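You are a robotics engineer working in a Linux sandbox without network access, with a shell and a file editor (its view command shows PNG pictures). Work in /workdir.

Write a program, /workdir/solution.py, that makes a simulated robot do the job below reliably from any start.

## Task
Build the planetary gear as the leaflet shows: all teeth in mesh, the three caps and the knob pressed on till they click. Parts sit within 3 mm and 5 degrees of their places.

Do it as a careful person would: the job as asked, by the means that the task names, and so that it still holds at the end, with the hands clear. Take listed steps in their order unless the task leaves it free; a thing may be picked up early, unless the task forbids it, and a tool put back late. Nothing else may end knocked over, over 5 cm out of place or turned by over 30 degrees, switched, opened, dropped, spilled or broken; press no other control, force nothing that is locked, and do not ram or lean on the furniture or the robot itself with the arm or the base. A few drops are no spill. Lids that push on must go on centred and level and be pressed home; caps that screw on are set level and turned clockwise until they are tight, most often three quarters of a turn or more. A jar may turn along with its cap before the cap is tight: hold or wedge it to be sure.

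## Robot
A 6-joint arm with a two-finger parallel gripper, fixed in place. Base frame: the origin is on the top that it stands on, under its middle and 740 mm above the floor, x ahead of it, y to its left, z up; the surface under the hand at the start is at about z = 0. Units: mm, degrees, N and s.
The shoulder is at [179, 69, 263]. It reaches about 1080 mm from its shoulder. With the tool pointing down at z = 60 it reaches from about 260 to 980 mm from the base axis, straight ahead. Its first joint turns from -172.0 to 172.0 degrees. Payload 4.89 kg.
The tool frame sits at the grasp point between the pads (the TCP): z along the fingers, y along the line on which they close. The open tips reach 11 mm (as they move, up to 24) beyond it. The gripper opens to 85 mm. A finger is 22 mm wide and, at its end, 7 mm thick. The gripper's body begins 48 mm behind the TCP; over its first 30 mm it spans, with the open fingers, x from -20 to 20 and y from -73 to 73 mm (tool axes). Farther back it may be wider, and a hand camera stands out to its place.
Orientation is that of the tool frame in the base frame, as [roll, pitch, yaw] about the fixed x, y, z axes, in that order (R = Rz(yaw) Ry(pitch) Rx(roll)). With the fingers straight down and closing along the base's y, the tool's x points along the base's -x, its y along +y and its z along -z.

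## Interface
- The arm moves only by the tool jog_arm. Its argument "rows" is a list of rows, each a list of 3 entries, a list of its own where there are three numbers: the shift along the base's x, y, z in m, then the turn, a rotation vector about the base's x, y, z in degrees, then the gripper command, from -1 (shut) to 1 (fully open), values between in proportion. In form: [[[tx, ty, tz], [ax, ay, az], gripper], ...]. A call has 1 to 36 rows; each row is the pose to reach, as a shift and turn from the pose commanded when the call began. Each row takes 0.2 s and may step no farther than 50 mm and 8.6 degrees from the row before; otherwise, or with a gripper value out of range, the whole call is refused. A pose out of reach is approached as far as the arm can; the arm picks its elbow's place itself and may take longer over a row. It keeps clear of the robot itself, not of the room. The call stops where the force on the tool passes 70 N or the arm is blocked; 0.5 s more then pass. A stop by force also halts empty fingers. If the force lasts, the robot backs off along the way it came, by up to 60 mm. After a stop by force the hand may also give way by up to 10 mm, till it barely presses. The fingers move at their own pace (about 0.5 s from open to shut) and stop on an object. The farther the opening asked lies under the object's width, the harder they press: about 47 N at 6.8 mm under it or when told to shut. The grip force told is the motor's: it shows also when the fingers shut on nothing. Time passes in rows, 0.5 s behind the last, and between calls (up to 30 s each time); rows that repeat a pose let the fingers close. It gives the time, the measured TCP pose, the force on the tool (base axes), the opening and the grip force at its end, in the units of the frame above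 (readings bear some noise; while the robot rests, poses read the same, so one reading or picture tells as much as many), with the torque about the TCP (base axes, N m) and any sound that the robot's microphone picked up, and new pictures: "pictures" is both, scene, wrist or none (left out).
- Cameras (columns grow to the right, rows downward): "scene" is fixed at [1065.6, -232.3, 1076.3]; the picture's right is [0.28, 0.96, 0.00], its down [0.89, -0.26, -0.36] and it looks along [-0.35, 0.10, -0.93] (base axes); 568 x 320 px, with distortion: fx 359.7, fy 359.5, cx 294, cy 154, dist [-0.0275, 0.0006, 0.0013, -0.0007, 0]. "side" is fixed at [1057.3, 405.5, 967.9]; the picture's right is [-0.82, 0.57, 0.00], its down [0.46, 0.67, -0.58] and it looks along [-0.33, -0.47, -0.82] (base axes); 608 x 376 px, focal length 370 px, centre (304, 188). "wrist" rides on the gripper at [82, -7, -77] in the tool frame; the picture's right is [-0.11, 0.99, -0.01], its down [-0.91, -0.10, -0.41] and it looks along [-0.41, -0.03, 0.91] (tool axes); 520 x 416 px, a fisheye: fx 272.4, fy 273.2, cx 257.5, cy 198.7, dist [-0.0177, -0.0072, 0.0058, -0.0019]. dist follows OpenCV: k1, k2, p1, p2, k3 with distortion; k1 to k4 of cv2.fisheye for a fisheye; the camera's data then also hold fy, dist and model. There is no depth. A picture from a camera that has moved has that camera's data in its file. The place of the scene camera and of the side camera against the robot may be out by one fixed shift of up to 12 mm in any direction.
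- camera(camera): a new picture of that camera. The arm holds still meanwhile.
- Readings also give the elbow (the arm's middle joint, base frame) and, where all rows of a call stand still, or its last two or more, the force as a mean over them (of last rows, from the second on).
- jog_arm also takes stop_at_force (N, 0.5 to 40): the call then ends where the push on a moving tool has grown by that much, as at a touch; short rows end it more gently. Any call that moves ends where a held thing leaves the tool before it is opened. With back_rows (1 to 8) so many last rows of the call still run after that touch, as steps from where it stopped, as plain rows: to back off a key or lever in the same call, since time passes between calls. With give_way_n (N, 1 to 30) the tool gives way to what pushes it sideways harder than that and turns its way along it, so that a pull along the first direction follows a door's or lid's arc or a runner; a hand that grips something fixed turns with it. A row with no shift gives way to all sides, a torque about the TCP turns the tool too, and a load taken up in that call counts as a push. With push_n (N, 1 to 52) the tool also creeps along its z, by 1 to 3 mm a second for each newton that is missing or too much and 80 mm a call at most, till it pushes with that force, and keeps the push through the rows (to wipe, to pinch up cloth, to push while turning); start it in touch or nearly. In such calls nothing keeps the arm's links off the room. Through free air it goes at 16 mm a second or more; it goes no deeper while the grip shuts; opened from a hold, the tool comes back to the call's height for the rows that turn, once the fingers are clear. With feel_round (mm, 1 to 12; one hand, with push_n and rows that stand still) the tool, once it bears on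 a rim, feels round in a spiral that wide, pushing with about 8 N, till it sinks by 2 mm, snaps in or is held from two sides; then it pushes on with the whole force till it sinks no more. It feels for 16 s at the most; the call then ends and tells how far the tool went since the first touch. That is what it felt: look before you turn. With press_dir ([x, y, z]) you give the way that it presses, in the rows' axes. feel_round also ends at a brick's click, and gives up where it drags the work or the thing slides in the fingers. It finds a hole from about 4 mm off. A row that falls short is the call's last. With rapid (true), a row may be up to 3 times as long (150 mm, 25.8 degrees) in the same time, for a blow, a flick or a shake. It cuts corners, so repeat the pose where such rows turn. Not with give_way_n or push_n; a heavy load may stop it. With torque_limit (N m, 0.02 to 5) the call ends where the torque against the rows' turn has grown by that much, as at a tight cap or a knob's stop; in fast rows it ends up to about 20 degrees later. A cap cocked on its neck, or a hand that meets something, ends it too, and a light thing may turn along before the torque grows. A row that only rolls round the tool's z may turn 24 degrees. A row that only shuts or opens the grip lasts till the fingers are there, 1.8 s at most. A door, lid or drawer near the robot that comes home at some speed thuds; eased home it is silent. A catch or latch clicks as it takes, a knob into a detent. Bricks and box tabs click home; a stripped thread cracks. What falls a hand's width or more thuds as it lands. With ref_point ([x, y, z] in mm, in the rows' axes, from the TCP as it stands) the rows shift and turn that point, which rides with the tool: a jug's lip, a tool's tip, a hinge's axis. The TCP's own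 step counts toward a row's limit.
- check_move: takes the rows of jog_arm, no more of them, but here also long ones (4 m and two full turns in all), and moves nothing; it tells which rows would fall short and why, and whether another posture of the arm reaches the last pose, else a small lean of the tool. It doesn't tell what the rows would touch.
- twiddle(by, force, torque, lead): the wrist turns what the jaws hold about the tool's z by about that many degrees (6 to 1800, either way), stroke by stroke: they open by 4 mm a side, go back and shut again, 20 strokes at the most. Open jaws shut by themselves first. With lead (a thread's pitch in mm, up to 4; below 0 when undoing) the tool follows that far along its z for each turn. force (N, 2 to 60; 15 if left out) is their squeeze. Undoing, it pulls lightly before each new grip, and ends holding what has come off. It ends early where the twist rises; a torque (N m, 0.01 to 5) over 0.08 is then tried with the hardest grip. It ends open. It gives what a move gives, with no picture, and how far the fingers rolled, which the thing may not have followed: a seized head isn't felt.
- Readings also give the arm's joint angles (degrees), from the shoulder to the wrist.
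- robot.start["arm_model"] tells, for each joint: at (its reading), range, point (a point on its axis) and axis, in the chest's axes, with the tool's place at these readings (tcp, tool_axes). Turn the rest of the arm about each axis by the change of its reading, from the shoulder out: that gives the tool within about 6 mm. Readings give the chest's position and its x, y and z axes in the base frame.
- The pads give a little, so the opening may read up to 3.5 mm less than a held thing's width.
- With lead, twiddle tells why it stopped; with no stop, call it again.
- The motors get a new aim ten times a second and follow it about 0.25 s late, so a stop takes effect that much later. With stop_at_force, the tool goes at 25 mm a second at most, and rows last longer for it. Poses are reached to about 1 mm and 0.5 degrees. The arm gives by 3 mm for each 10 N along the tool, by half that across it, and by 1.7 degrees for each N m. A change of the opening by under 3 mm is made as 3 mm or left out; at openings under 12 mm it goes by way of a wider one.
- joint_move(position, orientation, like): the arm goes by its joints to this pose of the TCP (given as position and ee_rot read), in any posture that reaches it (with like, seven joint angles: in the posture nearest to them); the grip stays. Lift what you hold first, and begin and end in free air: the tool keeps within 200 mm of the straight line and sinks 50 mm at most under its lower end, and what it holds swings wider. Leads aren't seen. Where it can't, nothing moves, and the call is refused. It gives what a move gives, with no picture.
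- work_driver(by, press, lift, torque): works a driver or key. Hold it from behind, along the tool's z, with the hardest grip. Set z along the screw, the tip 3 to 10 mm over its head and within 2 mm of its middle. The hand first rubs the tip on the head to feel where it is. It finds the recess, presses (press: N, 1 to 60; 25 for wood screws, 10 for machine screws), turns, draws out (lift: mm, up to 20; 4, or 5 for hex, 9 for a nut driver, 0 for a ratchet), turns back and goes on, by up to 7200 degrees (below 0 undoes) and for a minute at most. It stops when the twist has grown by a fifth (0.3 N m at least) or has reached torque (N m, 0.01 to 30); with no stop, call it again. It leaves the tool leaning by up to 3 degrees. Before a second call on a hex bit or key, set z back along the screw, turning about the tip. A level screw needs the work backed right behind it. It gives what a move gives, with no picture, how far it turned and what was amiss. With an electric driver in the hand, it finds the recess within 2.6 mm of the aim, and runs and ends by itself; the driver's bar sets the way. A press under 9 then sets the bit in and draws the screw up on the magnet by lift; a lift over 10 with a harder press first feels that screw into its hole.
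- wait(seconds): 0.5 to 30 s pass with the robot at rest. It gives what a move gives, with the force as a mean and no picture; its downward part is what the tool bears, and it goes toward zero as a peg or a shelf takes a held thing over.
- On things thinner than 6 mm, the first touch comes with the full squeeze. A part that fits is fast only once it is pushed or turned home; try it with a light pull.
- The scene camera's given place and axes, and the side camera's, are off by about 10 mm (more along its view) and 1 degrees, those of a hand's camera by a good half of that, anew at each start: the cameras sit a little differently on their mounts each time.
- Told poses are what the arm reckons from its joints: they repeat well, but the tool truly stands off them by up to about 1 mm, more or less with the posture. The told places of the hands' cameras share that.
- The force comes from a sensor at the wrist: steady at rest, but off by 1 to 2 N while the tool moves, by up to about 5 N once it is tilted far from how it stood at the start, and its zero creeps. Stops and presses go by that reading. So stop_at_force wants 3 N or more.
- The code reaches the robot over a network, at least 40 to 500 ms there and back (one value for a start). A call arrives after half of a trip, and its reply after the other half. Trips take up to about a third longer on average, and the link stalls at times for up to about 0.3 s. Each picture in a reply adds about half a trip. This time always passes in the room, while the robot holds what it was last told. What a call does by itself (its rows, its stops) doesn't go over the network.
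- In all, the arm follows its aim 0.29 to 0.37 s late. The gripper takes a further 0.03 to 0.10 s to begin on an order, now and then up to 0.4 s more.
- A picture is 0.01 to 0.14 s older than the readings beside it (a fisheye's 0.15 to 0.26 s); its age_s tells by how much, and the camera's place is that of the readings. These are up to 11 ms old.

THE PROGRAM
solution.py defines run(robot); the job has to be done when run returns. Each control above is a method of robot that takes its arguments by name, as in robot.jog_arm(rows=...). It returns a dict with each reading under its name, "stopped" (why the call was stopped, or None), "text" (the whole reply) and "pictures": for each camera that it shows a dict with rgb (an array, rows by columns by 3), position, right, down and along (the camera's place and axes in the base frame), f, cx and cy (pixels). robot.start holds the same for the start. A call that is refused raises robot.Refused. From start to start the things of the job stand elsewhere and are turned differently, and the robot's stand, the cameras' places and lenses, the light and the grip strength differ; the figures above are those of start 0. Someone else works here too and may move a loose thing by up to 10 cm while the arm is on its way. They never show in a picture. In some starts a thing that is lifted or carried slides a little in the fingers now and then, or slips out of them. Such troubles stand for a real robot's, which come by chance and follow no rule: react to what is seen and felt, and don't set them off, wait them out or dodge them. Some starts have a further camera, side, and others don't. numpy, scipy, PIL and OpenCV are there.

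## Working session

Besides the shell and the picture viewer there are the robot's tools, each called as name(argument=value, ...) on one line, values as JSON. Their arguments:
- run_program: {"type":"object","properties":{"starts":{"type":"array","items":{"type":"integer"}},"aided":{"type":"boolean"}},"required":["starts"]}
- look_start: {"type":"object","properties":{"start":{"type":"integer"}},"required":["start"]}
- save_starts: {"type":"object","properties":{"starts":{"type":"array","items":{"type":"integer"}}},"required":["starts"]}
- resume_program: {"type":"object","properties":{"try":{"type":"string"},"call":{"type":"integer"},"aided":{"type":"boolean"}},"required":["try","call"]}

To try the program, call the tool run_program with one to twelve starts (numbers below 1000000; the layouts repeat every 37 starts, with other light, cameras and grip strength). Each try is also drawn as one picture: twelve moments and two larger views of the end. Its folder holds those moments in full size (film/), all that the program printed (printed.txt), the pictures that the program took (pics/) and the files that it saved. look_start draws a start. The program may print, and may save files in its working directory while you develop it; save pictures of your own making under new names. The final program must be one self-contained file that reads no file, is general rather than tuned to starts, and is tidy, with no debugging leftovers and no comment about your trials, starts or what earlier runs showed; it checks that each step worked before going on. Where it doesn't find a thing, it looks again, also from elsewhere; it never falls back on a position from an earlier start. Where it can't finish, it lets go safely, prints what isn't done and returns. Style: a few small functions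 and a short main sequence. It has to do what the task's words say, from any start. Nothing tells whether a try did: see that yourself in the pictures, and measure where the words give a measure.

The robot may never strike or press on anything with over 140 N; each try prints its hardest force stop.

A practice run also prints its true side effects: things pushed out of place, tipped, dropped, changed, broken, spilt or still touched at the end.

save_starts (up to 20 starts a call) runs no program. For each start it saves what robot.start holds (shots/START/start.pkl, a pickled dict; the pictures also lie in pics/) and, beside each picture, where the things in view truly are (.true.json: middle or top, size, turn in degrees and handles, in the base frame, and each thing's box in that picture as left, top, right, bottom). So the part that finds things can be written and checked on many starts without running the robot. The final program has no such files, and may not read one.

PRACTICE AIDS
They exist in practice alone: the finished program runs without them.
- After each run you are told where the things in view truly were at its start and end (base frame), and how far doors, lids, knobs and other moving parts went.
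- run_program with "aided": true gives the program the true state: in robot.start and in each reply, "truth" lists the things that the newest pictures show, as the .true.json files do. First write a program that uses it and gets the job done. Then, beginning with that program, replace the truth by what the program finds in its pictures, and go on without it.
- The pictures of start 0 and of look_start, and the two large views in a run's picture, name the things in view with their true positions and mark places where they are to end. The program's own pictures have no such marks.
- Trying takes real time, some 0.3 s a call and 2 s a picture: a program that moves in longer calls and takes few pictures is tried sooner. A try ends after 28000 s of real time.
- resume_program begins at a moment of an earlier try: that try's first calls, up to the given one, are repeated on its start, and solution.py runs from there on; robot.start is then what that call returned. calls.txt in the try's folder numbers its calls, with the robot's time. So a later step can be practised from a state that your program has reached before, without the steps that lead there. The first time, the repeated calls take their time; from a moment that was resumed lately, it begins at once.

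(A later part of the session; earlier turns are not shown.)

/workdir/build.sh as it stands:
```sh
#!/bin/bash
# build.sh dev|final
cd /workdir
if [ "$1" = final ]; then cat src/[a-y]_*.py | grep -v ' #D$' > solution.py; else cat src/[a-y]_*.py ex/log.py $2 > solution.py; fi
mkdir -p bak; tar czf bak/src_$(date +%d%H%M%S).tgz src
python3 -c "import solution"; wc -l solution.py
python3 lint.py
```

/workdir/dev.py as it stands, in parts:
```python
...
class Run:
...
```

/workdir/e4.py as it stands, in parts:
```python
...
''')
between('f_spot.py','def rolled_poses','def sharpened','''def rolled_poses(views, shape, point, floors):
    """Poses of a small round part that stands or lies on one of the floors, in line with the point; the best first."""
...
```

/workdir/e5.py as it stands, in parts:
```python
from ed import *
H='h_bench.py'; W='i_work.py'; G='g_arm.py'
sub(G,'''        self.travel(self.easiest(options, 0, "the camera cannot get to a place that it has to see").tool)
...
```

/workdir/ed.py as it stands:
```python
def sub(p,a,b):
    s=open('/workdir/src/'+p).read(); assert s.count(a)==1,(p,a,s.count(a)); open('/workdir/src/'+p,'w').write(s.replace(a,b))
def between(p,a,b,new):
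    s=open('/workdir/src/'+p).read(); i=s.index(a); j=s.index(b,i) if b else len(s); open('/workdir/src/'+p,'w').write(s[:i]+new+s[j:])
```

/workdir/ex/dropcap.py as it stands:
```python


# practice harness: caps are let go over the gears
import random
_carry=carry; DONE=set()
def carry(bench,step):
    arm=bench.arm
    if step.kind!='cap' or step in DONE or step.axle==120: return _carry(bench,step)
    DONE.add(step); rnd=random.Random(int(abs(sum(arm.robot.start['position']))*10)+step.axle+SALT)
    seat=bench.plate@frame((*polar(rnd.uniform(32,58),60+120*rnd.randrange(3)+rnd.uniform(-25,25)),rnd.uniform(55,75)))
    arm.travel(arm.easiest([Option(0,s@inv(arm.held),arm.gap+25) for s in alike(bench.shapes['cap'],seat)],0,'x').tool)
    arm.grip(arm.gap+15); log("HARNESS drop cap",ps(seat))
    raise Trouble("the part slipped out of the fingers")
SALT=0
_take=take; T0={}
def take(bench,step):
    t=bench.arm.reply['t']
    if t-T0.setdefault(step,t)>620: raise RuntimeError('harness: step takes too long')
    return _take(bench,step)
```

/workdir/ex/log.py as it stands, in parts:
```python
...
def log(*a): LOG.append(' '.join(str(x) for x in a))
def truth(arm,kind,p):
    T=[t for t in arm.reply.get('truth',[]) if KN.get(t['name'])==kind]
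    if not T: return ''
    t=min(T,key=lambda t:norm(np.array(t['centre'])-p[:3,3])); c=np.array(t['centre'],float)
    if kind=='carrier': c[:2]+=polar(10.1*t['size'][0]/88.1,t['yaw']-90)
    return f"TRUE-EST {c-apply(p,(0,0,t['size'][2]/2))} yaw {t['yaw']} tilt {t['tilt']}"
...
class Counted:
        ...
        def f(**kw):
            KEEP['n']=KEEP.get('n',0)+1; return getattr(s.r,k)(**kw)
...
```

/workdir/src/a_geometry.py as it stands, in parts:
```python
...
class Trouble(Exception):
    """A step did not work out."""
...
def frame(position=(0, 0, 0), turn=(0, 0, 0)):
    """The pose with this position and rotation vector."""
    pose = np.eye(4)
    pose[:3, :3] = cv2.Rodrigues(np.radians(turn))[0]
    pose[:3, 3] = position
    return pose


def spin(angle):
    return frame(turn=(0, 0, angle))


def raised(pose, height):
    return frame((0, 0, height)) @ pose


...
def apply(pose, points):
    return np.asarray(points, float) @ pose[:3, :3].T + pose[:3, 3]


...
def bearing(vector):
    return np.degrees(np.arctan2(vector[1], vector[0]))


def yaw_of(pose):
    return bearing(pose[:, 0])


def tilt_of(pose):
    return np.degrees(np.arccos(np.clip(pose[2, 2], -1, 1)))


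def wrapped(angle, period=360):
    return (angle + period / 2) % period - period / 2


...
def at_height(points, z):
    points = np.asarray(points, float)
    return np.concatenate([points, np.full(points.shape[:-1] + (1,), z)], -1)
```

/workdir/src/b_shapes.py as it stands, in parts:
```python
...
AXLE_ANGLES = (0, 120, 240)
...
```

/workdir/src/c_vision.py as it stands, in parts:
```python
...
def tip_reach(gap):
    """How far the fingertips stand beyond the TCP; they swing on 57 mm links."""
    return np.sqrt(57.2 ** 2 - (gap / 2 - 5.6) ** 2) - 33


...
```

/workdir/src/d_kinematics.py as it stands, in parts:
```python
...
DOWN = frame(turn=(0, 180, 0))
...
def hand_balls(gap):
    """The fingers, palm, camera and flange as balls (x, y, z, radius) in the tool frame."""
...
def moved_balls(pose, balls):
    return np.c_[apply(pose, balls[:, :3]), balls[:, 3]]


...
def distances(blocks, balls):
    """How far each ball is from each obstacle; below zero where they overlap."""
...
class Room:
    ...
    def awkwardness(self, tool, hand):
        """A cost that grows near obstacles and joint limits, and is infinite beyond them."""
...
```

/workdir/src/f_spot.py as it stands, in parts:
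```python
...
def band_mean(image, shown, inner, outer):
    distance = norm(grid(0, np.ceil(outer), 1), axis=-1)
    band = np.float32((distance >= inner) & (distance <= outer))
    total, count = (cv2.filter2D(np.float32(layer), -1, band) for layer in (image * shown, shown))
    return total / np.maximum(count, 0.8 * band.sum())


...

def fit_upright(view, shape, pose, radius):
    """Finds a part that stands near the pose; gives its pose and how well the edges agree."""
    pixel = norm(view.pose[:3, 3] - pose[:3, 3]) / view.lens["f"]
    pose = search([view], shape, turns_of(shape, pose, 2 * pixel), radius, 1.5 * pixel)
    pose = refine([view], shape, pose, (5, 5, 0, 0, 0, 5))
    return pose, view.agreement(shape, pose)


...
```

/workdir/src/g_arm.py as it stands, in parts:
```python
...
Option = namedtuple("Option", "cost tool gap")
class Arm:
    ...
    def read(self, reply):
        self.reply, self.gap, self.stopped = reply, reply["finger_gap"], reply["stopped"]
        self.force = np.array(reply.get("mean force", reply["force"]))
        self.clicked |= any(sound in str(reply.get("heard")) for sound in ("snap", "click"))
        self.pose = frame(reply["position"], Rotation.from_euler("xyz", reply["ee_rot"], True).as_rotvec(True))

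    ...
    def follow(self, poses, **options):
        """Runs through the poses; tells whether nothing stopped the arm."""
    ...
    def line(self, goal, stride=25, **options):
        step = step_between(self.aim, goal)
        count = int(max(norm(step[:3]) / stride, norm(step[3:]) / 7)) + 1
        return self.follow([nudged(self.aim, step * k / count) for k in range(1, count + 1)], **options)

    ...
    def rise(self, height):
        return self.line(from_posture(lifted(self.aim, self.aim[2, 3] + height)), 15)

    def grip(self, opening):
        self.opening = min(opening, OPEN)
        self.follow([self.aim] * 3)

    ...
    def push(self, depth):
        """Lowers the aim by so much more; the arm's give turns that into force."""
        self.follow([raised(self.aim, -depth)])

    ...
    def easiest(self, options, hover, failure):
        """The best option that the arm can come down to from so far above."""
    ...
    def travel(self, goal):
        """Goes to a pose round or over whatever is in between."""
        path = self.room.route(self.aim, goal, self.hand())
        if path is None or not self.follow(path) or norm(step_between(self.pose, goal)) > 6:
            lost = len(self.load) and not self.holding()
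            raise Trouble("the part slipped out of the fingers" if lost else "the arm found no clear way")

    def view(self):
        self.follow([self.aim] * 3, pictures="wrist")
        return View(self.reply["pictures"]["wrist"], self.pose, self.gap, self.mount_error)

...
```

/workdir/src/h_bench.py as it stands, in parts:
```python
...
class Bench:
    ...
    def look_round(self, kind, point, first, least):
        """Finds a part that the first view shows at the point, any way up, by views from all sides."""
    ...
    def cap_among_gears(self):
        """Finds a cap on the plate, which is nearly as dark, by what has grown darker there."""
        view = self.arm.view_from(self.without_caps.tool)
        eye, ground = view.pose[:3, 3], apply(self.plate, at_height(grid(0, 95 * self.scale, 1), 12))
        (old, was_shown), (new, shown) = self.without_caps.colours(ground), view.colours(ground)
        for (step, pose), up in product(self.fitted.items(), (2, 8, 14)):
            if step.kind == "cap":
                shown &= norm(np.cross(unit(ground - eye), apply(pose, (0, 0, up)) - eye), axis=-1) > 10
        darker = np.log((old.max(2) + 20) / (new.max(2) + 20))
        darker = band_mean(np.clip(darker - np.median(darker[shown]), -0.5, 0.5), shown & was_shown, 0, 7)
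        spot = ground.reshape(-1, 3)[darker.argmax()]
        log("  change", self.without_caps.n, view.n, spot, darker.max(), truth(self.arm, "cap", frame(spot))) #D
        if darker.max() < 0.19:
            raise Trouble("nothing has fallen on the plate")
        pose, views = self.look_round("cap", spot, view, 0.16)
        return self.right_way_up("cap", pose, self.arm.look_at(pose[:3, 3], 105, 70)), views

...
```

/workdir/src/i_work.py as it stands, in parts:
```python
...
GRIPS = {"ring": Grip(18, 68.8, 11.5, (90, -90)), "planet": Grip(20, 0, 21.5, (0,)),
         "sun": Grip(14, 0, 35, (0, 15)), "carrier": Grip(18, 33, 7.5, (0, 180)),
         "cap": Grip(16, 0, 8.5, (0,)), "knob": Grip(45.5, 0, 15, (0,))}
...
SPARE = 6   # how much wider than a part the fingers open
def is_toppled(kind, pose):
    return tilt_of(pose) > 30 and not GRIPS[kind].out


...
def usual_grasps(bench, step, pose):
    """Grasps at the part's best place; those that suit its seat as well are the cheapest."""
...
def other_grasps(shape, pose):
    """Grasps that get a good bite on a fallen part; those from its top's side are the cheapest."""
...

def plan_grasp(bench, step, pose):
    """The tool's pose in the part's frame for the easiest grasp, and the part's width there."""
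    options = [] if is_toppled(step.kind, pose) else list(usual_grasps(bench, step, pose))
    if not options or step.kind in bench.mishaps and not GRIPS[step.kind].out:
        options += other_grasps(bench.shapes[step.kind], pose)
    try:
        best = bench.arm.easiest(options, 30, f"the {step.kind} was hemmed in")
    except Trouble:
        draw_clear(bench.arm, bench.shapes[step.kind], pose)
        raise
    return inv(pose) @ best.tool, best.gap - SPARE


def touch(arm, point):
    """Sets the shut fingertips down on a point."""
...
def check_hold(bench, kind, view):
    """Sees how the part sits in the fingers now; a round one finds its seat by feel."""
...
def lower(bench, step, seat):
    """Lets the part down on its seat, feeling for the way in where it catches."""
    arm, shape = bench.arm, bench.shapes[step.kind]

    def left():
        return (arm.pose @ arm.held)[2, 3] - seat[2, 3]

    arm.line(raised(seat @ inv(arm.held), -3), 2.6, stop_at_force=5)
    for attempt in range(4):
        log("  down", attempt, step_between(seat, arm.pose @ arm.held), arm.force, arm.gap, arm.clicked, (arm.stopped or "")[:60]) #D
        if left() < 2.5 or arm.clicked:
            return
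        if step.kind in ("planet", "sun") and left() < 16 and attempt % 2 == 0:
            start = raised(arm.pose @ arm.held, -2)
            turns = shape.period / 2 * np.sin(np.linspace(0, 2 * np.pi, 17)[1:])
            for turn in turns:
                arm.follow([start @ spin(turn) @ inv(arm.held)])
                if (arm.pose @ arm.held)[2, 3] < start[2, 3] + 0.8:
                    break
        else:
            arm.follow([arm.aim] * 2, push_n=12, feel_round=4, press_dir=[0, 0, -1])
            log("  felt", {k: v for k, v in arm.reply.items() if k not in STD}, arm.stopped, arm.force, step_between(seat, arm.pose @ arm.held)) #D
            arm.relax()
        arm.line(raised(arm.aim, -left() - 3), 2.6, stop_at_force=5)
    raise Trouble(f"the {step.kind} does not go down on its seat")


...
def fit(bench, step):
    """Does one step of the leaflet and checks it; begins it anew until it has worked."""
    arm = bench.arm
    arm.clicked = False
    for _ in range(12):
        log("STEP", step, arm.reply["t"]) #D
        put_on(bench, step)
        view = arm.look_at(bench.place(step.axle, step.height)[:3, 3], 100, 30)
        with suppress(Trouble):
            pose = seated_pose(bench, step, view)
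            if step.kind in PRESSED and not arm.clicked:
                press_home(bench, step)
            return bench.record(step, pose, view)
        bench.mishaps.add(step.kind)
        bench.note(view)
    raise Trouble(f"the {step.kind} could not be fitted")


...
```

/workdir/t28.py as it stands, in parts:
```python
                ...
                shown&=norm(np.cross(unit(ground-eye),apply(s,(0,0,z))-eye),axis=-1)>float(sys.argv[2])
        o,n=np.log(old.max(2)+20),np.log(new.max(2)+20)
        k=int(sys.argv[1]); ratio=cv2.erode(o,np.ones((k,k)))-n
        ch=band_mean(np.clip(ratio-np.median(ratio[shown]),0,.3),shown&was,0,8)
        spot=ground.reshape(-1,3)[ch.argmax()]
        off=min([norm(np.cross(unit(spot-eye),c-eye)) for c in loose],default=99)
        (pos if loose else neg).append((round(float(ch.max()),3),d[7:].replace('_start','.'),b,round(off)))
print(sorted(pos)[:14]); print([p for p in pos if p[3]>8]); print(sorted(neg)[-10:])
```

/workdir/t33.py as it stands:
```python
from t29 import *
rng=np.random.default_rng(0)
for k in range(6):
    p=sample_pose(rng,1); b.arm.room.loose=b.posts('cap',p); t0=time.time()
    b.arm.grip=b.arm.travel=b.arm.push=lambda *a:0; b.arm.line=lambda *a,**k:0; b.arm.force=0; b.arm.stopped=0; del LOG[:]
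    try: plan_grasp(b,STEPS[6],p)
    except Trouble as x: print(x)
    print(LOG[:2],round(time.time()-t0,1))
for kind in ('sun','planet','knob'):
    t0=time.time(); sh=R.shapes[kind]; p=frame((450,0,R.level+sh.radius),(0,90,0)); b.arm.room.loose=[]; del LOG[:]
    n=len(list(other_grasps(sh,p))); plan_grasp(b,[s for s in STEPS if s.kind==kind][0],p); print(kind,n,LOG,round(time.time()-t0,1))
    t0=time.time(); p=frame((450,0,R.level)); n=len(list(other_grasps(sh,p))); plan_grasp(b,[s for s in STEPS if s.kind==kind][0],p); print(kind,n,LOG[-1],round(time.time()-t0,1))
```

View /workdir/v/m.png

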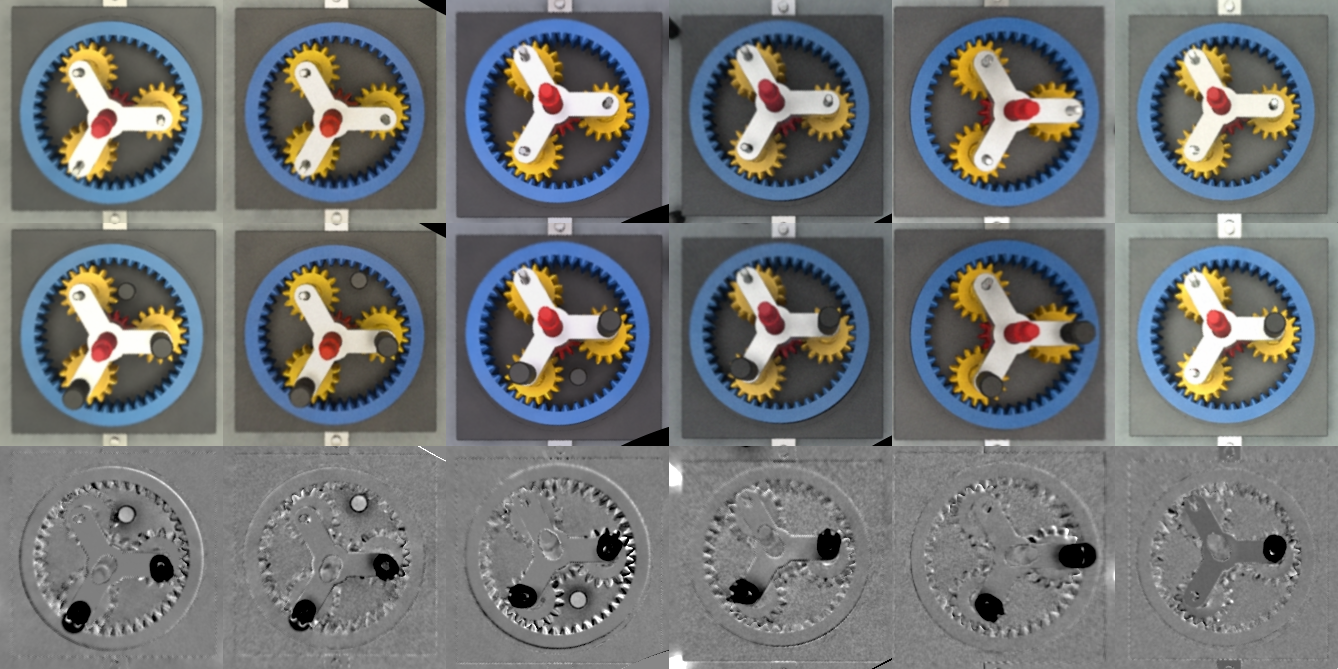

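```bash
cd /workdir && python3 - <<'E'
s=open('t28.py').read()
i=s.index("        o,n=np.log"); j=s.index("        spot=")
s=s[:i]+'''        o,n=np.log(old.max(2)+20),np.log(new.max(2)+20)
        n-=np.median((n-o)[shown]); near=np.ones((int(sys.argv[1]),)*2)
        change=np.clip(np.maximum(cv2.erode(o,near)-n,n-cv2.dilate(o,near)),0,float(sys.argv[3]))
        dull=(n<np.percentile(n[shown],30)+float(sys.argv[4]))&(new.max(2)-new.min(2)<35)
        ch=band_mean(change*dull,shown&was,0,8)
'''+s[j:]
open('t28.py','w').write(s)
E
for a in "3 10 .15 .35" "5 10 .15 .35"; do (OMP_NUM_THREADS=1 python3 t28.py $a > "o_$a.txt" &) ; done; sleep 45; for f in o_*; do echo $f; cat "$f"; done; rm o_*
```

```text
o_3 10 .15 .35.txt
[(0.117, '1.26', 101, 8), (0.117, '1.26', 138, 8), (0.119, '0.7', 80, 3), (0.12, '1.26', 174, 7), (0.121, '1.26', 156, 7), (0.121, '1.26', 194, 8), (0.122, '1.23', 69, 3), (0.123, '1.23', 93, 3), (0.123, '1.26', 119, 8), (0.124, '0.7', 70, 2), (0.124, '1.23', 61, 5), (0.124, '1.23', 119, 3), (0.125, '1.10', 72, 5), (0.125, '1.23', 85, 2)]
[(0.138, '9.17', 45, 9), (0.135, '9.17', 54, 9), (0.138, '9.17', 63, 10), (0.139, '9.17', 72, 10), (0.138, '9.17', 81, 9), (0.136, '9.17', 90, 10), (0.137, '9.17', 99, 10), (0.138, '9.17', 108, 10), (0.15, '0.6', 90, 9), (0.128, '1.17', 45, 9), (0.15, '1.17', 92, 9), (0.15, '1.17', 111, 9), (0.147, '1.18', 54, 9), (0.15, '1.18', 63, 11), (0.149, '1.18', 72, 11), (0.149, '1.18', 81, 10), (0.149, '1.18', 90, 10), (0.15, '1.18', 99, 11), (0.15, '1.18', 108, 11), (0.15, '1.18', 117, 11), (0.141, '1.22', 62, 9)]
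[(0.034, '0.7', 90, 99), (0.034, '1.15', 127, 99), (0.035, '0.7', 100, 99), (0.035, '1.15', 146, 99), (0.037, '1.15', 137, 99), (0.039, '0.13', 79, 99), (0.046, '0.19', 78, 99), (0.047, '0.13', 60, 99), (0.108, '0.13', 50, 99), (0.136, '9.13', 75, 99)]
o_5 10 .15 .35.txt
[(0.099, '1.26', 101, 8), (0.099, '1.26', 138, 8), (0.103, '1.26', 156, 7), (0.103, '1.26', 174, 7), (0.104, '1.26', 194, 8), (0.104, '9.12', 61, 4), (0.106, '1.26', 119, 8), (0.117, '0.7', 80, 3), (0.118, '1.10', 72, 5), (0.119, '1.21', 108, 2), (0.119, '1.23', 61, 3), (0.119, '1.23', 69, 3), (0.119, '1.23', 93, 2), (0.12, '1.10', 63, 5)]
[(0.134, '9.17', 45, 9), (0.13, '9.17', 54, 9), (0.134, '9.17', 63, 9), (0.135, '9.17', 72, 10), (0.133, '9.17', 81, 9), (0.132, '9.17', 90, 9), (0.133, '9.17', 99, 9), (0.134, '9.17', 108, 10), (0.15, '0.6', 90, 9), (0.121, '1.17', 45, 9), (0.149, '1.17', 92, 9), (0.149, '1.18', 63, 11), (0.149, '1.18', 72, 11), (0.149, '1.18', 81, 10), (0.149, '1.18', 90, 10), (0.149, '1.18', 99, 11), (0.149, '1.18', 108, 11), (0.149, '1.18', 117, 11), (0.138, '1.22', 62, 9)]
[(0.016, '1.11', 110, 99), (0.016, '1.15', 146, 99), (0.016, '9.16', 104, 99), (0.019, '1.15', 137, 99), (0.022, '0.19', 69, 99), (0.036, '0.13', 79, 99), (0.04, '0.19', 78, 99), (0.043, '0.13', 60, 99), (0.086, '0.13', 50, 99), (0.117, '9.13', 75, 99)]
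```

```bash
cd /workdir && for a in "5 10 .3 .35" "5 10 .5 .35"; do OMP_NUM_THREADS=1 python3 t28.py $a > "o_$a.txt" & done; wait; for f in o_*; do echo $f; cat "$f"; done; rm o_*
```

```text
o_5 10 .3 .35.txt
[(0.113, '1.26', 101, 2), (0.113, '1.26', 138, 8), (0.119, '1.26', 119, 1), (0.119, '1.26', 174, 1), (0.119, '1.26', 194, 1), (0.12, '1.26', 156, 1), (0.142, '1.21', 108, 2), (0.145, '1.21', 151, 3), (0.148, '1.21', 130, 1), (0.15, '1.21', 170, 2), (0.151, '1.10', 159, 5), (0.155, '1.10', 199, 5), (0.155, '1.21', 45, 2), (0.157, '1.10', 140, 5)]
[]
[(0.018, '1.15', 146, 99), (0.019, '0.7', 100, 99), (0.019, '9.16', 104, 99), (0.022, '1.15', 137, 99), (0.029, '0.19', 69, 99), (0.036, '0.13', 79, 99), (0.041, '0.19', 78, 99), (0.044, '0.13', 60, 99), (0.111, '0.13', 50, 99), (0.185, '9.13', 75, 99)]
o_5 10 .5 .35.txt
[(0.116, '1.26', 101, 2), (0.116, '1.26', 138, 8), (0.121, '1.26', 174, 1), (0.122, '1.26', 119, 1), (0.123, '1.26', 156, 1), (0.123, '1.26', 194, 7), (0.144, '1.21', 108, 2), (0.147, '1.21', 151, 3), (0.152, '1.21', 130, 1), (0.153, '1.10', 159, 5), (0.153, '1.21', 170, 2), (0.157, '1.10', 199, 5), (0.158, '1.21', 45, 2), (0.159, '1.10', 140, 5)]
[]
[(0.019, '0.7', 100, 99), (0.02, '9.16', 104, 99), (0.021, '0.7', 90, 99), (0.023, '1.15', 137, 99), (0.029, '0.19', 69, 99), (0.036, '0.13', 79, 99), (0.041, '0.19', 78, 99), (0.044, '0.13', 60, 99), (0.112, '0.13', 50, 99), (0.204, '9.13', 75, 99)]
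```

```bash
cd /workdir && cat > t35.py <<'E'
from t19 import *
R=Run('020_start16'); e=[e for e in R.rec if e[0]=='any' and e[1]=='cap'][-1]; fx=list(e[5]); sh=R.shapes['cap']; print(R.scale,len(fx))
dev.SPARE=float(sys.argv[1])
side=frame((0,0,sh.radius),(0,90,0))@frame((0,0,-sh.height/2))
for r in (36,39,42,45,48):
    row=[]
    for y in (0,15,30,45,60,75,90,None):
        p=R.plate@spin(60)@frame((r*R.scale,0,0))@(spin(y)@side if y is not None else frame())
        O=list(other_grasps(sh,p)); B=np.vstack([moved_balls(o.tool,hand_balls(o.gap)) for o in O])
        g=distances(fx,B).min(0).reshape(len(O),-1).min(1); o=O[g.argmax()]; t=inv(R.plate@spin(60))@o.tool
        row.append('%4.1f(%3.0f,%2.0f)'%(g.max(),abs(wrapped(bearing(t[:,1]),180)),180-tilt_of(t)))
    print(r,*row)
E
(OMP_NUM_THREADS=1 python3 t35.py 6 > o1.txt & OMP_NUM_THREADS=1 python3 t35.py 4 > o0.txt; wait); cat o1.txt o0.txt
```

```text
0.9377722317085951 43
36 -0.1( 90,56) -1.6( 75,22) -2.4( 60,30) -2.1( 45,48) -2.0( 60,16)  0.3( 75,16)  2.0( 90,40)  0.7( 88,24)
39 -0.5( 90,32) -1.6( 75,56) -2.2( 30, 8) -1.8( 45,50) -0.7( 60,32)  1.3( 75,24)  3.7( 90,40)  1.3( 88,32)
42 -0.4( 90,32) -1.4( 15,16) -1.9( 60,22)  0.2( 45,56) -0.1( 60,40)  2.8( 75,40)  3.8( 90,40)  2.5( 88,40)
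45  0.4( 90,32) -1.4( 75,56) -0.9( 60,32)  1.0( 45,56)  0.8( 60,40)  2.8( 75,40)  4.3( 90,40)  3.6( 88,40)
48 -0.1( 90,32) -1.1( 75,32) -0.9( 60,42)  0.4( 45,56)  1.5( 60,48)  3.1( 75,32)  3.8( 90,40)  3.3( 88,40)
0.9377722317085951 43
36  0.4( 90,56) -1.0( 75,22) -2.0( 60,30) -1.8( 45,50) -1.6( 60,16)  0.9( 75,24)  2.6( 90,40)  0.8( 88,24)
39  0.2( 90,32) -1.4( 75,56) -1.6( 60,28) -1.1( 45,56) -0.4( 60,32)  1.7( 75,24)  4.0( 90,40)  1.7( 88,32)
42 -0.0( 90,32) -1.2( 75,56) -1.0( 60,22)  0.7( 45,56)  0.8( 60,40)  2.9( 75,40)  3.9( 90,40)  3.0( 88,40)
45  0.9( 90,40) -1.0( 75,56) -0.2( 60,32)  1.3( 45,56)  1.7( 60,40)  3.2( 75,40)  4.6( 90,40)  3.9( 88,40)
48  0.3( 90,32) -0.6( 75,32) -0.3( 60,32)  0.8( 45,56)  2.3( 60,32)  3.6( 75,32)  4.1( 90,40)  3.5( 88,40)
```

```bash
cd /workdir && cat > e6.py <<'E'
from ed import *
H='h_bench.py'; W='i_work.py'; G='g_arm.py'
between(H,'        darker = np.log((old.max','        pose, views = self.look_round("cap"','''        change = band_mean(dark_changes(old, new, shown), shown & was_shown, 0, 8)
        spot = ground.reshape(-1, 3)[change.argmax()]
        log("  change", self.without_caps.n, view.n, spot, change.max(), truth(self.arm, "cap", frame(spot))) #D
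        if change.max() < 0.06:
            raise Trouble("nothing has fallen on the plate")
''')
sub(H,'which is nearly as dark, by what has grown darker there','which is about as dark, by what has changed there')
sub('f_spot.py','def fit_upright(','''def dark_changes(old, new, shown):
    """How much each dark grey pixel of the new picture differs from all that was near it in the old one."""
    before, after, near = np.log(old.max(2) + 20), np.log(new.max(2) + 20), np.ones((5, 5))
    after -= np.median((after - before)[shown])
    dark = (after < np.percentile(after[shown], 30) + 0.35) & (np.ptp(new, axis=2) < 35)
    return dark * np.clip(np.maximum(cv2.erode(before, near) - after, after - cv2.dilate(before, near)), 0, 0.3)


def fit_upright(''')
between(W,'def plan_grasp(','def take(','''def touch(arm, point, moves=()):
    """Sets the shut fingertips down on a point, turned so that these moves can follow."""
    tools = [frame(point + (0, 0, tip_reach(0) + 1), (0, 0, yaw)) @ DOWN for yaw in range(0, 360, 15)]
    options = [Option(sum(arm.room.awkwardness(move @ tool, hand_balls(0)) for move in moves), tool, 0)
               for tool in tools]
    tool = arm.easiest(options, 22, "the fingertips cannot get at the part").tool
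    arm.grip(0)
    arm.travel(raised(tool, 22))
    arm.line(raised(tool, -4), 2.6, stop_at_force=5)


def draw_clear(bench, pose):
    """Drags a cap by its top to the middle of the gap between two planets, and turns it across that gap."""
    arm, shape = bench.arm, bench.shapes["cap"]
    top = at_height(apply(pose, (0, 0, shape.height / 2))[:2], apply(pose, shape.some_rims)[:, 2].max())
    goal = min((bench.plate @ spin(axle + 60) @ frame((45 * bench.scale, 0, 0)) for axle in AXLE_ANGLES),
               key=lambda gap: norm(gap[:3, 3] - top))
    shift, across = (goal[:3, 3] - top) * (1, 1, 0), np.cross(pose[:3, 2], (0, 0, 1))
    rolled, twist = across * (shift @ across), wrapped(yaw_of(goal) - bearing(across), 180) * norm(across)
    moves = [goal @ spin(turn) @ inv(goal) @ frame(shift + rolled) for turn in np.linspace(0, twist, 5)]
    touch(arm, top - rolled / 2, moves)
    log("  draw", shift, rolled, round(twist), arm.force, arm.stopped and 1) #D
    arm.push(1.5)
    start = arm.aim
    if arm.line(moves[0] @ start, 3, stop_at_force=12):
        arm.line(moves[-1] @ start)
    log("  drawn", arm.force, arm.stopped and 1) #D
    arm.misses.clear()


def plan_grasp(bench, step, pose):
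    """The tool's pose in the part's frame for the easiest grasp, and the part's width there."""
    arm, kind = bench.arm, step.kind
    options = [] if is_toppled(kind, pose) else list(usual_grasps(bench, step, pose))
    if not options or kind in bench.mishaps and not GRIPS[kind].out:
        options += other_grasps(bench.shapes[kind], pose)
    among_gears = kind == "cap" and norm(pose[:2, 3] - bench.plate[:2, 3]) < 63 * bench.scale
    try:
        best = arm.easiest([] if among_gears and arm.misses else options, 30, f"the {kind} was hemmed in")
    except Trouble:
        if among_gears:
            draw_clear(bench, pose)
        raise
    return inv(pose) @ best.tool, best.gap - SPARE


''')
sub(W,'''    arm.clicked = False
    for _ in range(12):''','''    arm.clicked, arm.misses = False, []
    for _ in range(16):''')
sub(W,'''        if left() < 2.5 or arm.clicked:
            return
''','''        if attempt == 2 and left() > 2.5:
            check_hold(bench, step.kind, arm.view())
        if left() < 2.5 or arm.clicked:
            return
''')
E
python3 e6.py; ./build.sh dev ex/dropcap.py; sed -i 's/^for kind in (.sun.*/for kind in ():/' t33.py; OMP_NUM_THREADS=1 python3 t33.py
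```

```text
1488 solution.py
unused: ['__getattr__']
the cap was hemmed in
['  chosen 509 710 0 [ 65.02 502.58  26.6   -0.     0.   -99.98] 0', '  draw [-12.91   1.2   -0.  ] [-10.45  -4.51   0.  ] -22 0 0'] 0.5
['  chosen 583 740 21 [ 65.03 750.28  26.89 -39.86  -3.71  -4.45] 0'] 0.5
['  chosen 567 722 21 [ 61.31 743.76  27.02 -39.95   2.13   2.53] 0'] 0.4
the cap was hemmed in
['  chosen 578 710 0 [  66.14  503.75   26.6    -0.      0.   -143.86] 0', '  draw [-6.58 -2.83 -0.  ] [-0.43 -3.56  0.  ] -82 0 0'] 0.5
the cap was hemmed in
['  chosen 526 649 0 [ 64.21 566.86  26.59   0.    -0.     4.21] 0', '  draw [  9.52 -10.74  -0.  ] [  2.36 -12.13  -0.  ] -39 0 0'] 0.5
['  chosen 567 720 21 [ 60.63 739.28  26.59 -39.63   5.95   7.12] 0'] 0.5
```

```bash
cd /workdir && python3 - <<'E'
from ed import *
sub('i_work.py','''    arm.misses.clear()
''','''    arm.rise(40)
    arm.misses.clear()
''')
E
./build.sh dev ex/dropcap.py
```

```text
1489 solution.py
unused: ['__getattr__']
```

run_program(starts=[23,7,10,18,21,26,27,28,29,30], aided=true)

```text
start 23: the program ran to its end; ended at 1285 s after 761 calls; force stops 0; side effects: none; picture: runs/022_start23/film.png
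truly, at the start (base frame, mm): ring gear middle [837.0, -399.0, 3.0], turned 120.0 degrees; planet gear middle [828.0, -265.0, 8.0], turned -169.0 degrees; planet gear middle [401.0, -399.0, 8.0], turned -175.0 degrees; planet gear middle [584.0, -131.0, 8.0], turned -44.0 degrees; sun gear middle [678.0, -135.0, 28.0], turned -110.0 degrees; planet carrier middle [105.0, -404.0, 1.0], turned 147.0 degrees; axle cap middle [680.0, -193.0, 4.0], turned 80.0 degrees; axle cap middle [236.0, -142.0, 4.0], turned 168.0 degrees; axle cap middle [911.0, -219.0, 4.0], turned 151.0 degrees; drive knob middle [452.0, -142.0, 7.0], turned -138.0 degrees; gear leaflet middle [510.0, -557.0, 134.0], turned -179.0 degrees
truly, at the end (base frame, mm): ring gear middle [537.0, -279.0, 14.0], turned -164.0 degrees; planet gear middle [503.0, -261.0, 20.0], turned -94.0 degrees; planet gear middle [570.0, -259.0, 20.0], turned -119.0 degrees; planet gear middle [538.0, -317.0, 20.0], turned -120.0 degrees; sun gear middle [538.0, -279.0, 40.0], turned -109.0 degrees; planet carrier middle [538.0, -288.0, 37.0], turned -179.0 degrees; axle cap middle [538.0, -317.0, 50.0], turned 34.0 degrees; axle cap middle [570.0, -259.0, 50.0], turned -83.0 degrees; axle cap middle [504.0, -260.0, 50.0], turned -43.0 degrees; drive knob middle [538.0, -279.0, 74.0], turned -163.0 degrees; gear leaflet middle [510.0, -557.0, 134.0], turned -179.0 degrees
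Going on with the cap: the part slipped out of the fingers.
Going on with the cap: the cap was hemmed in.
Going on with the cap: the cap has to be stood upright first.
Going on with the cap: the cap has to be stood upright first.
Going on with the cap: the part slipped out of the fingers.
Going on with the cap: the cap has to be stood upright first.
Going on with the cap: the cap has to be stood upright first.
Going on with the cap: the part slipped out of the fingers.
Going on with the cap: the cap has to be stood upright first.
Going on with the cap: the cap has to be stood upright first.
Going on with the cap: the cap has to be stood upright first.
The planetary gear is built.

start 7: the program ran to its end; ended at 886 s after 526 calls; force stops 0; side effects: none; picture: runs/022_start7/film.png
truly, at the start (base frame, mm): ring gear middle [427.0, -794.0, 0.0], turned -60.0 degrees; planet gear middle [210.0, -345.0, 5.0], turned 164.0 degrees; planet gear middle [30.0, -608.0, 5.0], turned -37.0 degrees; planet gear middle [57.0, -489.0, 5.0], turned -151.0 degrees; sun gear middle [149.0, -470.0, 25.0], turned 168.0 degrees; planet carrier middle [-23.0, -276.0, -2.0], turned -161.0 degrees; axle cap middle [289.0, -829.0, 0.0], turned -153.0 degrees; axle cap middle [290.0, -723.0, 0.0], turned 20.0 degrees; axle cap middle [344.0, -561.0, 0.0], turned -131.0 degrees; drive knob middle [183.0, -707.0, 5.0], turned -79.0 degrees
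truly, at the end (base frame, mm): ring gear middle [214.0, -591.0, 11.0], turned -76.0 degrees; planet gear middle [204.0, -554.0, 17.0], turned 114.0 degrees; planet gear middle [252.0, -601.0, 17.0], turned -30.0 degrees; planet gear middle [187.0, -619.0, 17.0], turned -174.0 degrees; sun gear middle [214.0, -591.0, 37.0], turned 156.0 degrees; planet carrier middle [224.0, -593.0, 34.0], turned -104.0 degrees; axle cap middle [204.0, -554.0, 47.0], turned 140.0 degrees; axle cap middle [187.0, -619.0, 47.0], turned 99.0 degrees; axle cap middle [252.0, -601.0, 47.0], turned -132.0 degrees; drive knob middle [214.0, -591.0, 71.0], turned -76.0 degrees; gear leaflet middle [30.0, -805.0, 124.0], turned 133.0 degrees
Going on with the cap: the part slipped out of the fingers.
Going on with the cap: the cap has to be stood upright first.
Going on with the cap: the cap has to be stood upright first.
Going on with the cap: the part slipped out of the fingers.
Going on with the cap: the cap was hemmed in.
The planetary gear is built.

start 10: the program ran to its end; ended at 906 s after 515 calls; force stops 0; side effects: none; picture: runs/022_start10/film.png
truly, at the start (base frame, mm): ring gear middle [563.0, -372.0, 0.0], turned -152.0 degrees; planet gear middle [775.0, 200.0, 7.0], turned -93.0 degrees; planet gear middle [615.0, 94.0, 7.0], turned 52.0 degrees; planet gear middle [802.0, 309.0, 7.0], turned -5.0 degrees; sun gear middle [817.0, -90.0, 28.0], turned -105.0 degrees; planet carrier middle [583.0, 277.0, -2.0], turned -140.0 degrees; axle cap middle [748.0, -312.0, 1.0], turned -159.0 degrees; axle cap middle [678.0, -218.0, 1.0], turned 10.0 degrees; axle cap middle [869.0, -289.0, 1.0], turned 6.0 degrees; drive knob middle [553.0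, 41.0, 5.0], turned -139.0 degrees; gear leaflet middle [398.0, -22.0, 126.0], turned 84.0 degrees
truly, at the end (base frame, mm): ring gear middle [675.0, -49.0, 13.0], turned -41.0 degrees; planet gear middle [693.0, -88.0, 19.0], turned -34.0 degrees; planet gear middle [633.0, -45.0, 19.0], turned 136.0 degrees; planet gear middle [700.0, -15.0, 19.0], turned 16.0 degrees; sun gear middle [675.0, -49.0, 41.0], turned -107.0 degrees; planet carrier middle [680.0, -59.0, 38.0], turned -156.0 degrees; axle cap middle [693.0, -88.0, 52.0], turned -154.0 degrees; axle cap middle [634.0, -45.0, 52.0], turned 109.0 degrees; axle cap middle [700.0, -15.0, 52.0], turned 111.0 degrees; drive knob middle [675.0, -49.0, 78.0], turned -176.0 degrees; gear leaflet middle [398.0, -22.0, 126.0], turned 84.0 degrees
Going on with the planet: the planet has moved.
Going on with the cap: the part slipped out of the fingers.
Going on with the cap: the part slipped out of the fingers.
Going on with the cap: the cap has to be stood upright first.
Going on with the cap: the cap has to be stood upright first.
The planetary gear is built.

start 18: the program ran to its end; ended at 2041 s after 983 calls; force stops 0; side effects: none; picture: runs/022_start18/film.png
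truly, at the start (base frame, mm): ring gear middle [668.0, -95.0, 5.0], turned 45.0 degrees; planet gear middle [730.0, 449.0, 11.0], turned 109.0 degrees; planet gear middle [629.0, 752.0, 11.0], turned 66.0 degrees; planet gear middle [901.0, 568.0, 11.0], turned 67.0 degrees; sun gear middle [779.0, 146.0, 31.0], turned -167.0 degrees; planet carrier middle [436.0, 624.0, 3.0], turned 23.0 degrees; axle cap middle [646.0, 187.0, 6.0], turned -90.0 degrees; axle cap middle [571.0, 417.0, 6.0], turned -42.0 degrees; axle cap middle [833.0, 27.0, 6.0], turned -141.0 degrees; drive knob middle [616.0, 154.0, 10.0], turned 133.0 degrees; gear leaflet middle [374.0, 199.0, 135.0], turned 92.0 degrees
truly, at the end (base frame, mm): ring gear middle [665.0, 288.0, 17.0], turned 158.0 degrees; planet gear middle [625.0, 287.0, 23.0], turned 56.0 degrees; planet gear middle [684.0, 323.0, 23.0], turned 53.0 degrees; planet gear middle [685.0, 254.0, 23.0], turned 130.0 degrees; sun gear middle [664.0, 288.0, 43.0], turned -142.0 degrees; planet carrier middle [670.0, 297.0, 41.0], turned -30.0 degrees; axle cap middle [625.0, 287.0, 54.0], turned 170.0 degrees; axle cap middle [684.0, 254.0, 54.0], turned -38.0 degrees; drive knob middle [615.0, 154.0, 10.0], turned 133.0 degrees; gear leaflet middle [374.0, 199.0, 135.0], turned 92.0 degrees
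Going on with the cap: the part slipped out of the fingers.
Going on with the cap: the fingers did not get hold of the part.
Going on with the cap: the cap was hemmed in.
Going on with the cap: the cap has to be stood upright first.
Going on with the cap: the fingers did not get hold of the part.
Going on with the cap: the fingers did not get hold of the part.
Going on with the cap: the cap has moved.
Going on with the cap: the fingers did not get hold of the part.
Going on with the cap: the fingers did not get hold of the part.
Going on with the cap: the fingers did not get hold of the part.
Going on with the cap: the fingers did not get hold of the part.
Going on with the cap: the fingers did not get hold of the part.
Going on with the cap: the fingers did not get hold of the part.
Going on with the cap: the fingers did not get hold of the part.
Going on with the cap: the fingers did not get hold of the part.
Going on with the cap: the fingers did not get hold of the part.
Going on with the cap: the cap has to be stood upright first.
Going on with the cap: the fingers did not get hold of the part.
Going on with the cap: the fingers did not get hold of the part.
^^^^^^^^^^^^^^^^
RuntimeError: harness: step takes too long

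start 21: the program ran to its end; ended at 928 s after 562 calls; force stops 0; side effects: none; picture: runs/022_start21/film.png
truly, at the start (base frame, mm): ring gear middle [644.0, 45.0, -2.0], turned 98.0 degrees; planet gear middle [856.0, 341.0, 4.0], turned 177.0 degrees; planet gear middle [808.0, 425.0, 4.0], turned 13.0 degrees; planet gear middle [640.0, 421.0, 4.0], turned -99.0 degrees; sun gear middle [544.0, 349.0, 25.0], turned 20.0 degrees; planet carrier middle [659.0, 537.0, -4.0], turned 122.0 degrees; axle cap middle [783.0, -35.0, -1.0], turned 162.0 degrees; axle cap middle [680.0, 700.0, -1.0], turned 110.0 degrees; axle cap middle [836.0, 214.0, -1.0], turned 162.0 degrees; drive knob middle [759.0, 126.0, 3.0], turned 165.0 degrees; gear leaflet middle [412.0, 311.0, 114.0], turned 88.0 degrees
truly, at the end (base frame, mm): ring gear middle [697.0, 275.0, 10.0], turned 149.0 degrees; planet gear middle [720.0, 241.0, 16.0], turned 171.0 degrees; planet gear middle [717.0, 312.0, 16.0], turned 4.0 degrees; planet gear middle [656.0, 274.0, 16.0], turned 172.0 degrees; sun gear middle [698.0, 275.0, 37.0], turned 16.0 degrees; planet carrier middle [688.0, 275.0, 35.0], turned 93.0 degrees; axle cap middle [657.0, 273.0, 48.0], turned 50.0 degrees; axle cap middle [716.0, 312.0, 48.0], turned 132.0 degrees; axle cap middle [720.0, 241.0, 48.0], turned -112.0 degrees; drive knob middle [698.0, 275.0, 74.0], turned -170.0 degrees; gear leaflet middle [412.0, 311.0, 114.0], turned 88.0 degrees
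Going on with the cap: the part slipped out of the fingers.
Going on with the cap: the cap has to be stood upright first.
Going on with the cap: the cap has to be stood upright first.
Going on with the cap: the part slipped out of the fingers.
Going on with the cap: the cap has to be stood upright first.
Going on with the cap: the cap has to be stood upright first.
The planetary gear is built.

start 26: the program ran to its end; ended at 720 s after 430 calls; force stops 0; side effects: none; picture: runs/022_start26/film.png
truly, at the start (base frame, mm): ring gear middle [800.0, -336.0, -2.0], turned 175.0 degrees; planet gear middle [292.0, -107.0, 4.0], turned -176.0 degrees; planet gear middle [366.0, -328.0, 4.0], turned 77.0 degrees; planet gear middle [514.0, -458.0, 4.0], turned -93.0 degrees; sun gear middle [569.0, -146.0, 26.0], turned 152.0 degrees; planet carrier middle [226.0, -393.0, -4.0], turned 132.0 degrees; axle cap middle [610.0, -178.0, -1.0], turned -62.0 degrees; axle cap middle [792.0, -121.0, -1.0], turned -79.0 degrees; axle cap middle [645.0, -442.0, -1.0], turned -149.0 degrees; drive knob middle [392.0, -236.0, 3.0], turned -116.0 degrees
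truly, at the end (base frame, mm): ring gear middle [553.0, -309.0, 10.0], turned 148.0 degrees; planet gear middle [518.0, -286.0, 16.0], turned 163.0 degrees; planet gear middle [590.0, -290.0, 16.0], turned 42.0 degrees; planet gear middle [550.0, -351.0, 16.0], turned -78.0 degrees; sun gear middle [553.0, -309.0, 38.0], turned 157.0 degrees; planet carrier middle [553.0, -319.0, 35.0], turned 176.0 degrees; axle cap middle [550.0, -351.0, 49.0], turned 97.0 degrees; axle cap middle [518.0, -286.0, 49.0], turned -157.0 degrees; axle cap middle [590.0, -290.0, 49.0], turned -38.0 degrees; drive knob middle [553.0, -309.0, 75.0], turned -119.0 degrees; gear leaflet middle [566.0, -591.0, 118.0], turned -180.0 degrees
Going on with the planet: the planet has moved.
Going on with the cap: the part slipped out of the fingers.
Going on with the cap: the part slipped out of the fingers.
The planetary gear is built.

start 27: the program ran to its end; ended at 1009 s after 546 calls; force stops 0; side effects: none; picture: runs/022_start27/film.png
truly, at the start (base frame, mm): ring gear middle [797.0, -209.0, 7.0], turned 102.0 degrees; planet gear middle [427.0, 48.0, 14.0], turned -175.0 degrees; planet gear middle [440.0, -260.0, 14.0], turned 178.0 degrees; planet gear middle [643.0, -266.0, 14.0], turned 49.0 degrees; sun gear middle [910.0, -67.0, 36.0], turned 35.0 degrees; planet carrier middle [320.0, 120.0, 5.0], turned 31.0 degrees; axle cap middle [539.0, -282.0, 8.0], turned -104.0 degrees; axle cap middle [819.0, -22.0, 8.0], turned -21.0 degrees; axle cap middle [937.0, -128.0, 8.0], turned 11.0 degrees; drive knob middle [372.0, -149.0, 13.0], turned 140.0 degrees; gear leaflet middle [583.0, -420.0, 141.0], turned 175.0 degrees
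truly, at the end (base frame, mm): ring gear middle [555.0, -131.0, 20.0], turned 61.0 degrees; planet gear middle [519.0, -108.0, 26.0], turned -130.0 degrees; planet gear middle [594.0, -112.0, 26.0], turned 160.0 degrees; planet gear middle [552.0, -175.0, 26.0], turned 15.0 degrees; sun gear middle [555.0, -132.0, 49.0], turned 40.0 degrees; planet carrier middle [546.0, -125.0, 46.0], turned 56.0 degrees; axle cap middle [552.0, -175.0, 60.0], turned -80.0 degrees; axle cap middle [594.0, -113.0, 60.0], turned -108.0 degrees; axle cap middle [519.0, -108.0, 60.0], turned 83.0 degrees; drive knob middle [555.0, -132.0, 87.0], turned 164.0 degrees; gear leaflet middle [583.0, -420.0, 141.0], turned 175.0 degrees
Going on with the cap: the part slipped out of the fingers.
Going on with the cap: the part slipped out of the fingers.
Going on with the cap: the fingers met something beside the part.
Going on with the cap: the cap was hemmed in.
Going on with the cap: the cap has to be stood upright first.
Going on with the cap: the cap has to be stood upright first.
The planetary gear is built.

start 28: the program ran to its end; ended at 997 s after 587 calls; force stops 0; side effects: none; picture: runs/022_start28/film.png
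truly, at the start (base frame, mm): ring gear middle [618.0, 55.0, -1.0], turned -91.0 degrees; planet gear middle [845.0, 482.0, 5.0], turned 87.0 degrees; planet gear middle [604.0, 675.0, 5.0], turned -25.0 degrees; planet gear middle [772.0, 453.0, 5.0], turned -116.0 degrees; sun gear middle [732.0, -33.0, 25.0], turned -176.0 degrees; planet carrier middle [619.0, 467.0, -3.0], turned 16.0 degrees; axle cap middle [563.0, 152.0, 0.0], turned -85.0 degrees; axle cap middle [941.0, 138.0, 0.0], turned -27.0 degrees; axle cap middle [837.0, -120.0, 0.0], turned 23.0 degrees; drive knob middle [596.0, 304.0, 4.0], turned -110.0 degrees; gear leaflet middle [448.0, 292.0, 127.0], turned 85.0 degrees
truly, at the end (base frame, mm): ring gear middle [736.0, 266.0, 10.0], turned -100.0 degrees; planet gear middle [751.0, 232.0, 16.0], turned 136.0 degrees; planet gear middle [757.0, 298.0, 16.0], turned -105.0 degrees; planet gear middle [696.0, 270.0, 16.0], turned 137.0 degrees; sun gear middle [735.0, 267.0, 36.0], turned -166.0 degrees; planet carrier middle [741.0, 275.0, 33.0], turned -35.0 degrees; axle cap middle [751.0, 231.0, 46.0], turned -168.0 degrees; axle cap middle [697.0, 270.0, 46.0], turned -6.0 degrees; axle cap middle [757.0, 298.0, 46.0], turned -34.0 degrees; drive knob middle [735.0, 267.0, 70.0], turned -145.0 degrees; gear leaflet middle [448.0, 292.0, 127.0], turned 85.0 degrees
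Going on with the planet: the part slipped out of the fingers.
Going on with the cap: the part slipped out of the fingers.
Going on with the cap: the cap has to be stood upright first.
Going on with the cap: the cap has to be stood upright first.
Going on with the cap: the cap has to be stood upright first.
Going on with the cap: the part slipped out of the fingers.
Going on with the cap: the cap has to be stood upright first.
The planetary gear is built.

start 29: the program ran to its end; ended at 860 s after 522 calls; force stops 0; side effects: none; picture: runs/022_start29/film.png
truly, at the start (base frame, mm): ring gear middle [760.0, -116.0, 5.0], turned 156.0 degrees; planet gear middle [786.0, 330.0, 11.0], turned 14.0 degrees; planet gear middle [875.0, 287.0, 11.0], turned -113.0 degrees; planet gear middle [662.0, 412.0, 11.0], turned -46.0 degrees; sun gear middle [842.0, -242.0, 31.0], turned -6.0 degrees; planet carrier middle [745.0, 561.0, 3.0], turned 158.0 degrees; axle cap middle [926.0, 142.0, 6.0], turned 33.0 degrees; axle cap middle [922.0, 98.0, 6.0], turned -159.0 degrees; axle cap middle [864.0, 2.0, 6.0], turned 35.0 degrees; drive knob middle [616.0, 240.0, 10.0], turned 8.0 degrees; gear leaflet middle [481.0, 63.0, 124.0], turned 89.0 degrees
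truly, at the end (base frame, mm): ring gear middle [761.0, 173.0, 16.0], turned 159.0 degrees; planet gear middle [722.0, 169.0, 22.0], turned -46.0 degrees; planet gear middle [783.0, 140.0, 22.0], turned -92.0 degrees; planet gear middle [777.0, 207.0, 22.0], turned -141.0 degrees; sun gear middle [761.0, 172.0, 42.0], turned -8.0 degrees; planet carrier middle [751.0, 171.0, 39.0], turned 95.0 degrees; axle cap middle [722.0, 169.0, 52.0], turned -33.0 degrees; axle cap middle [782.0, 140.0, 52.0], turned -155.0 degrees; axle cap middle [777.0, 207.0, 52.0], turned -88.0 degrees; drive knob middle [761.0, 172.0, 76.0], turned -8.0 degrees; gear leaflet middle [481.0, 63.0, 124.0], turned 89.0 degrees
Going on with the cap: the part slipped out of the fingers.
Going on with the cap: the part slipped out of the fingers.
Going on with the cap: the cap was hemmed in.
Going on with the cap: the cap has to be stood upright first.
Going on with the cap: the cap has to be stood upright first.
The planetary gear is built.

start 30: the program ran to its end; ended at 1235 s after 606 calls; force stops 0; side effects: none; picture: runs/022_start30/film.png
truly, at the start (base frame, mm): ring gear middle [825.0, -235.0, 1.0], turned -168.0 degrees; planet gear middle [417.0, -113.0, 8.0], turned -4.0 degrees; planet gear middle [352.0, -366.0, 8.0], turned 64.0 degrees; planet gear middle [548.0, -57.0, 8.0], turned -166.0 degrees; sun gear middle [702.0, -289.0, 30.0], turned -172.0 degrees; planet carrier middle [190.0, -318.0, -1.0], turned -101.0 degrees; axle cap middle [624.0, -83.0, 2.0], turned -28.0 degrees; axle cap middle [687.0, -194.0, 2.0], turned -75.0 degrees; axle cap middle [847.0, -110.0, 2.0], turned -8.0 degrees; drive knob middle [399.0, -195.0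, 7.0], turned -10.0 degrees
truly, at the end (base frame, mm): ring gear middle [552.0, -260.0, 14.0], turned 103.0 degrees; planet gear middle [553.0, -302.0, 20.0], turned -45.0 degrees; planet gear middle [514.0, -239.0, 20.0], turned 49.0 degrees; planet gear middle [587.0, -237.0, 20.0], turned 120.0 degrees; sun gear middle [551.0, -260.0, 43.0], turned -170.0 degrees; planet carrier middle [560.0, -254.0, 40.0], turned -58.0 degrees; axle cap middle [553.0, -302.0, 54.0], turned -22.0 degrees; axle cap middle [587.0, -237.0, 54.0], turned 43.0 degrees; axle cap middle [513.0, -240.0, 54.0], turned 61.0 degrees; drive knob middle [551.0, -260.0, 81.0], turned 3.0 degrees; gear leaflet middle [520.0, -538.0, 127.0], turned -174.0 degrees
Going on with the cap: the part slipped out of the fingers.
Going on with the cap: the cap has to be stood upright first.
Going on with the cap: the cap has to be stood upright first.
Going on with the cap: the part slipped out of the fingers.
Going on with the cap: the cap was hemmed in.
Going on with the cap: the cap has to be stood upright first.
Going on with the cap: the cap has to be stood upright first.
The planetary gear is built.
```

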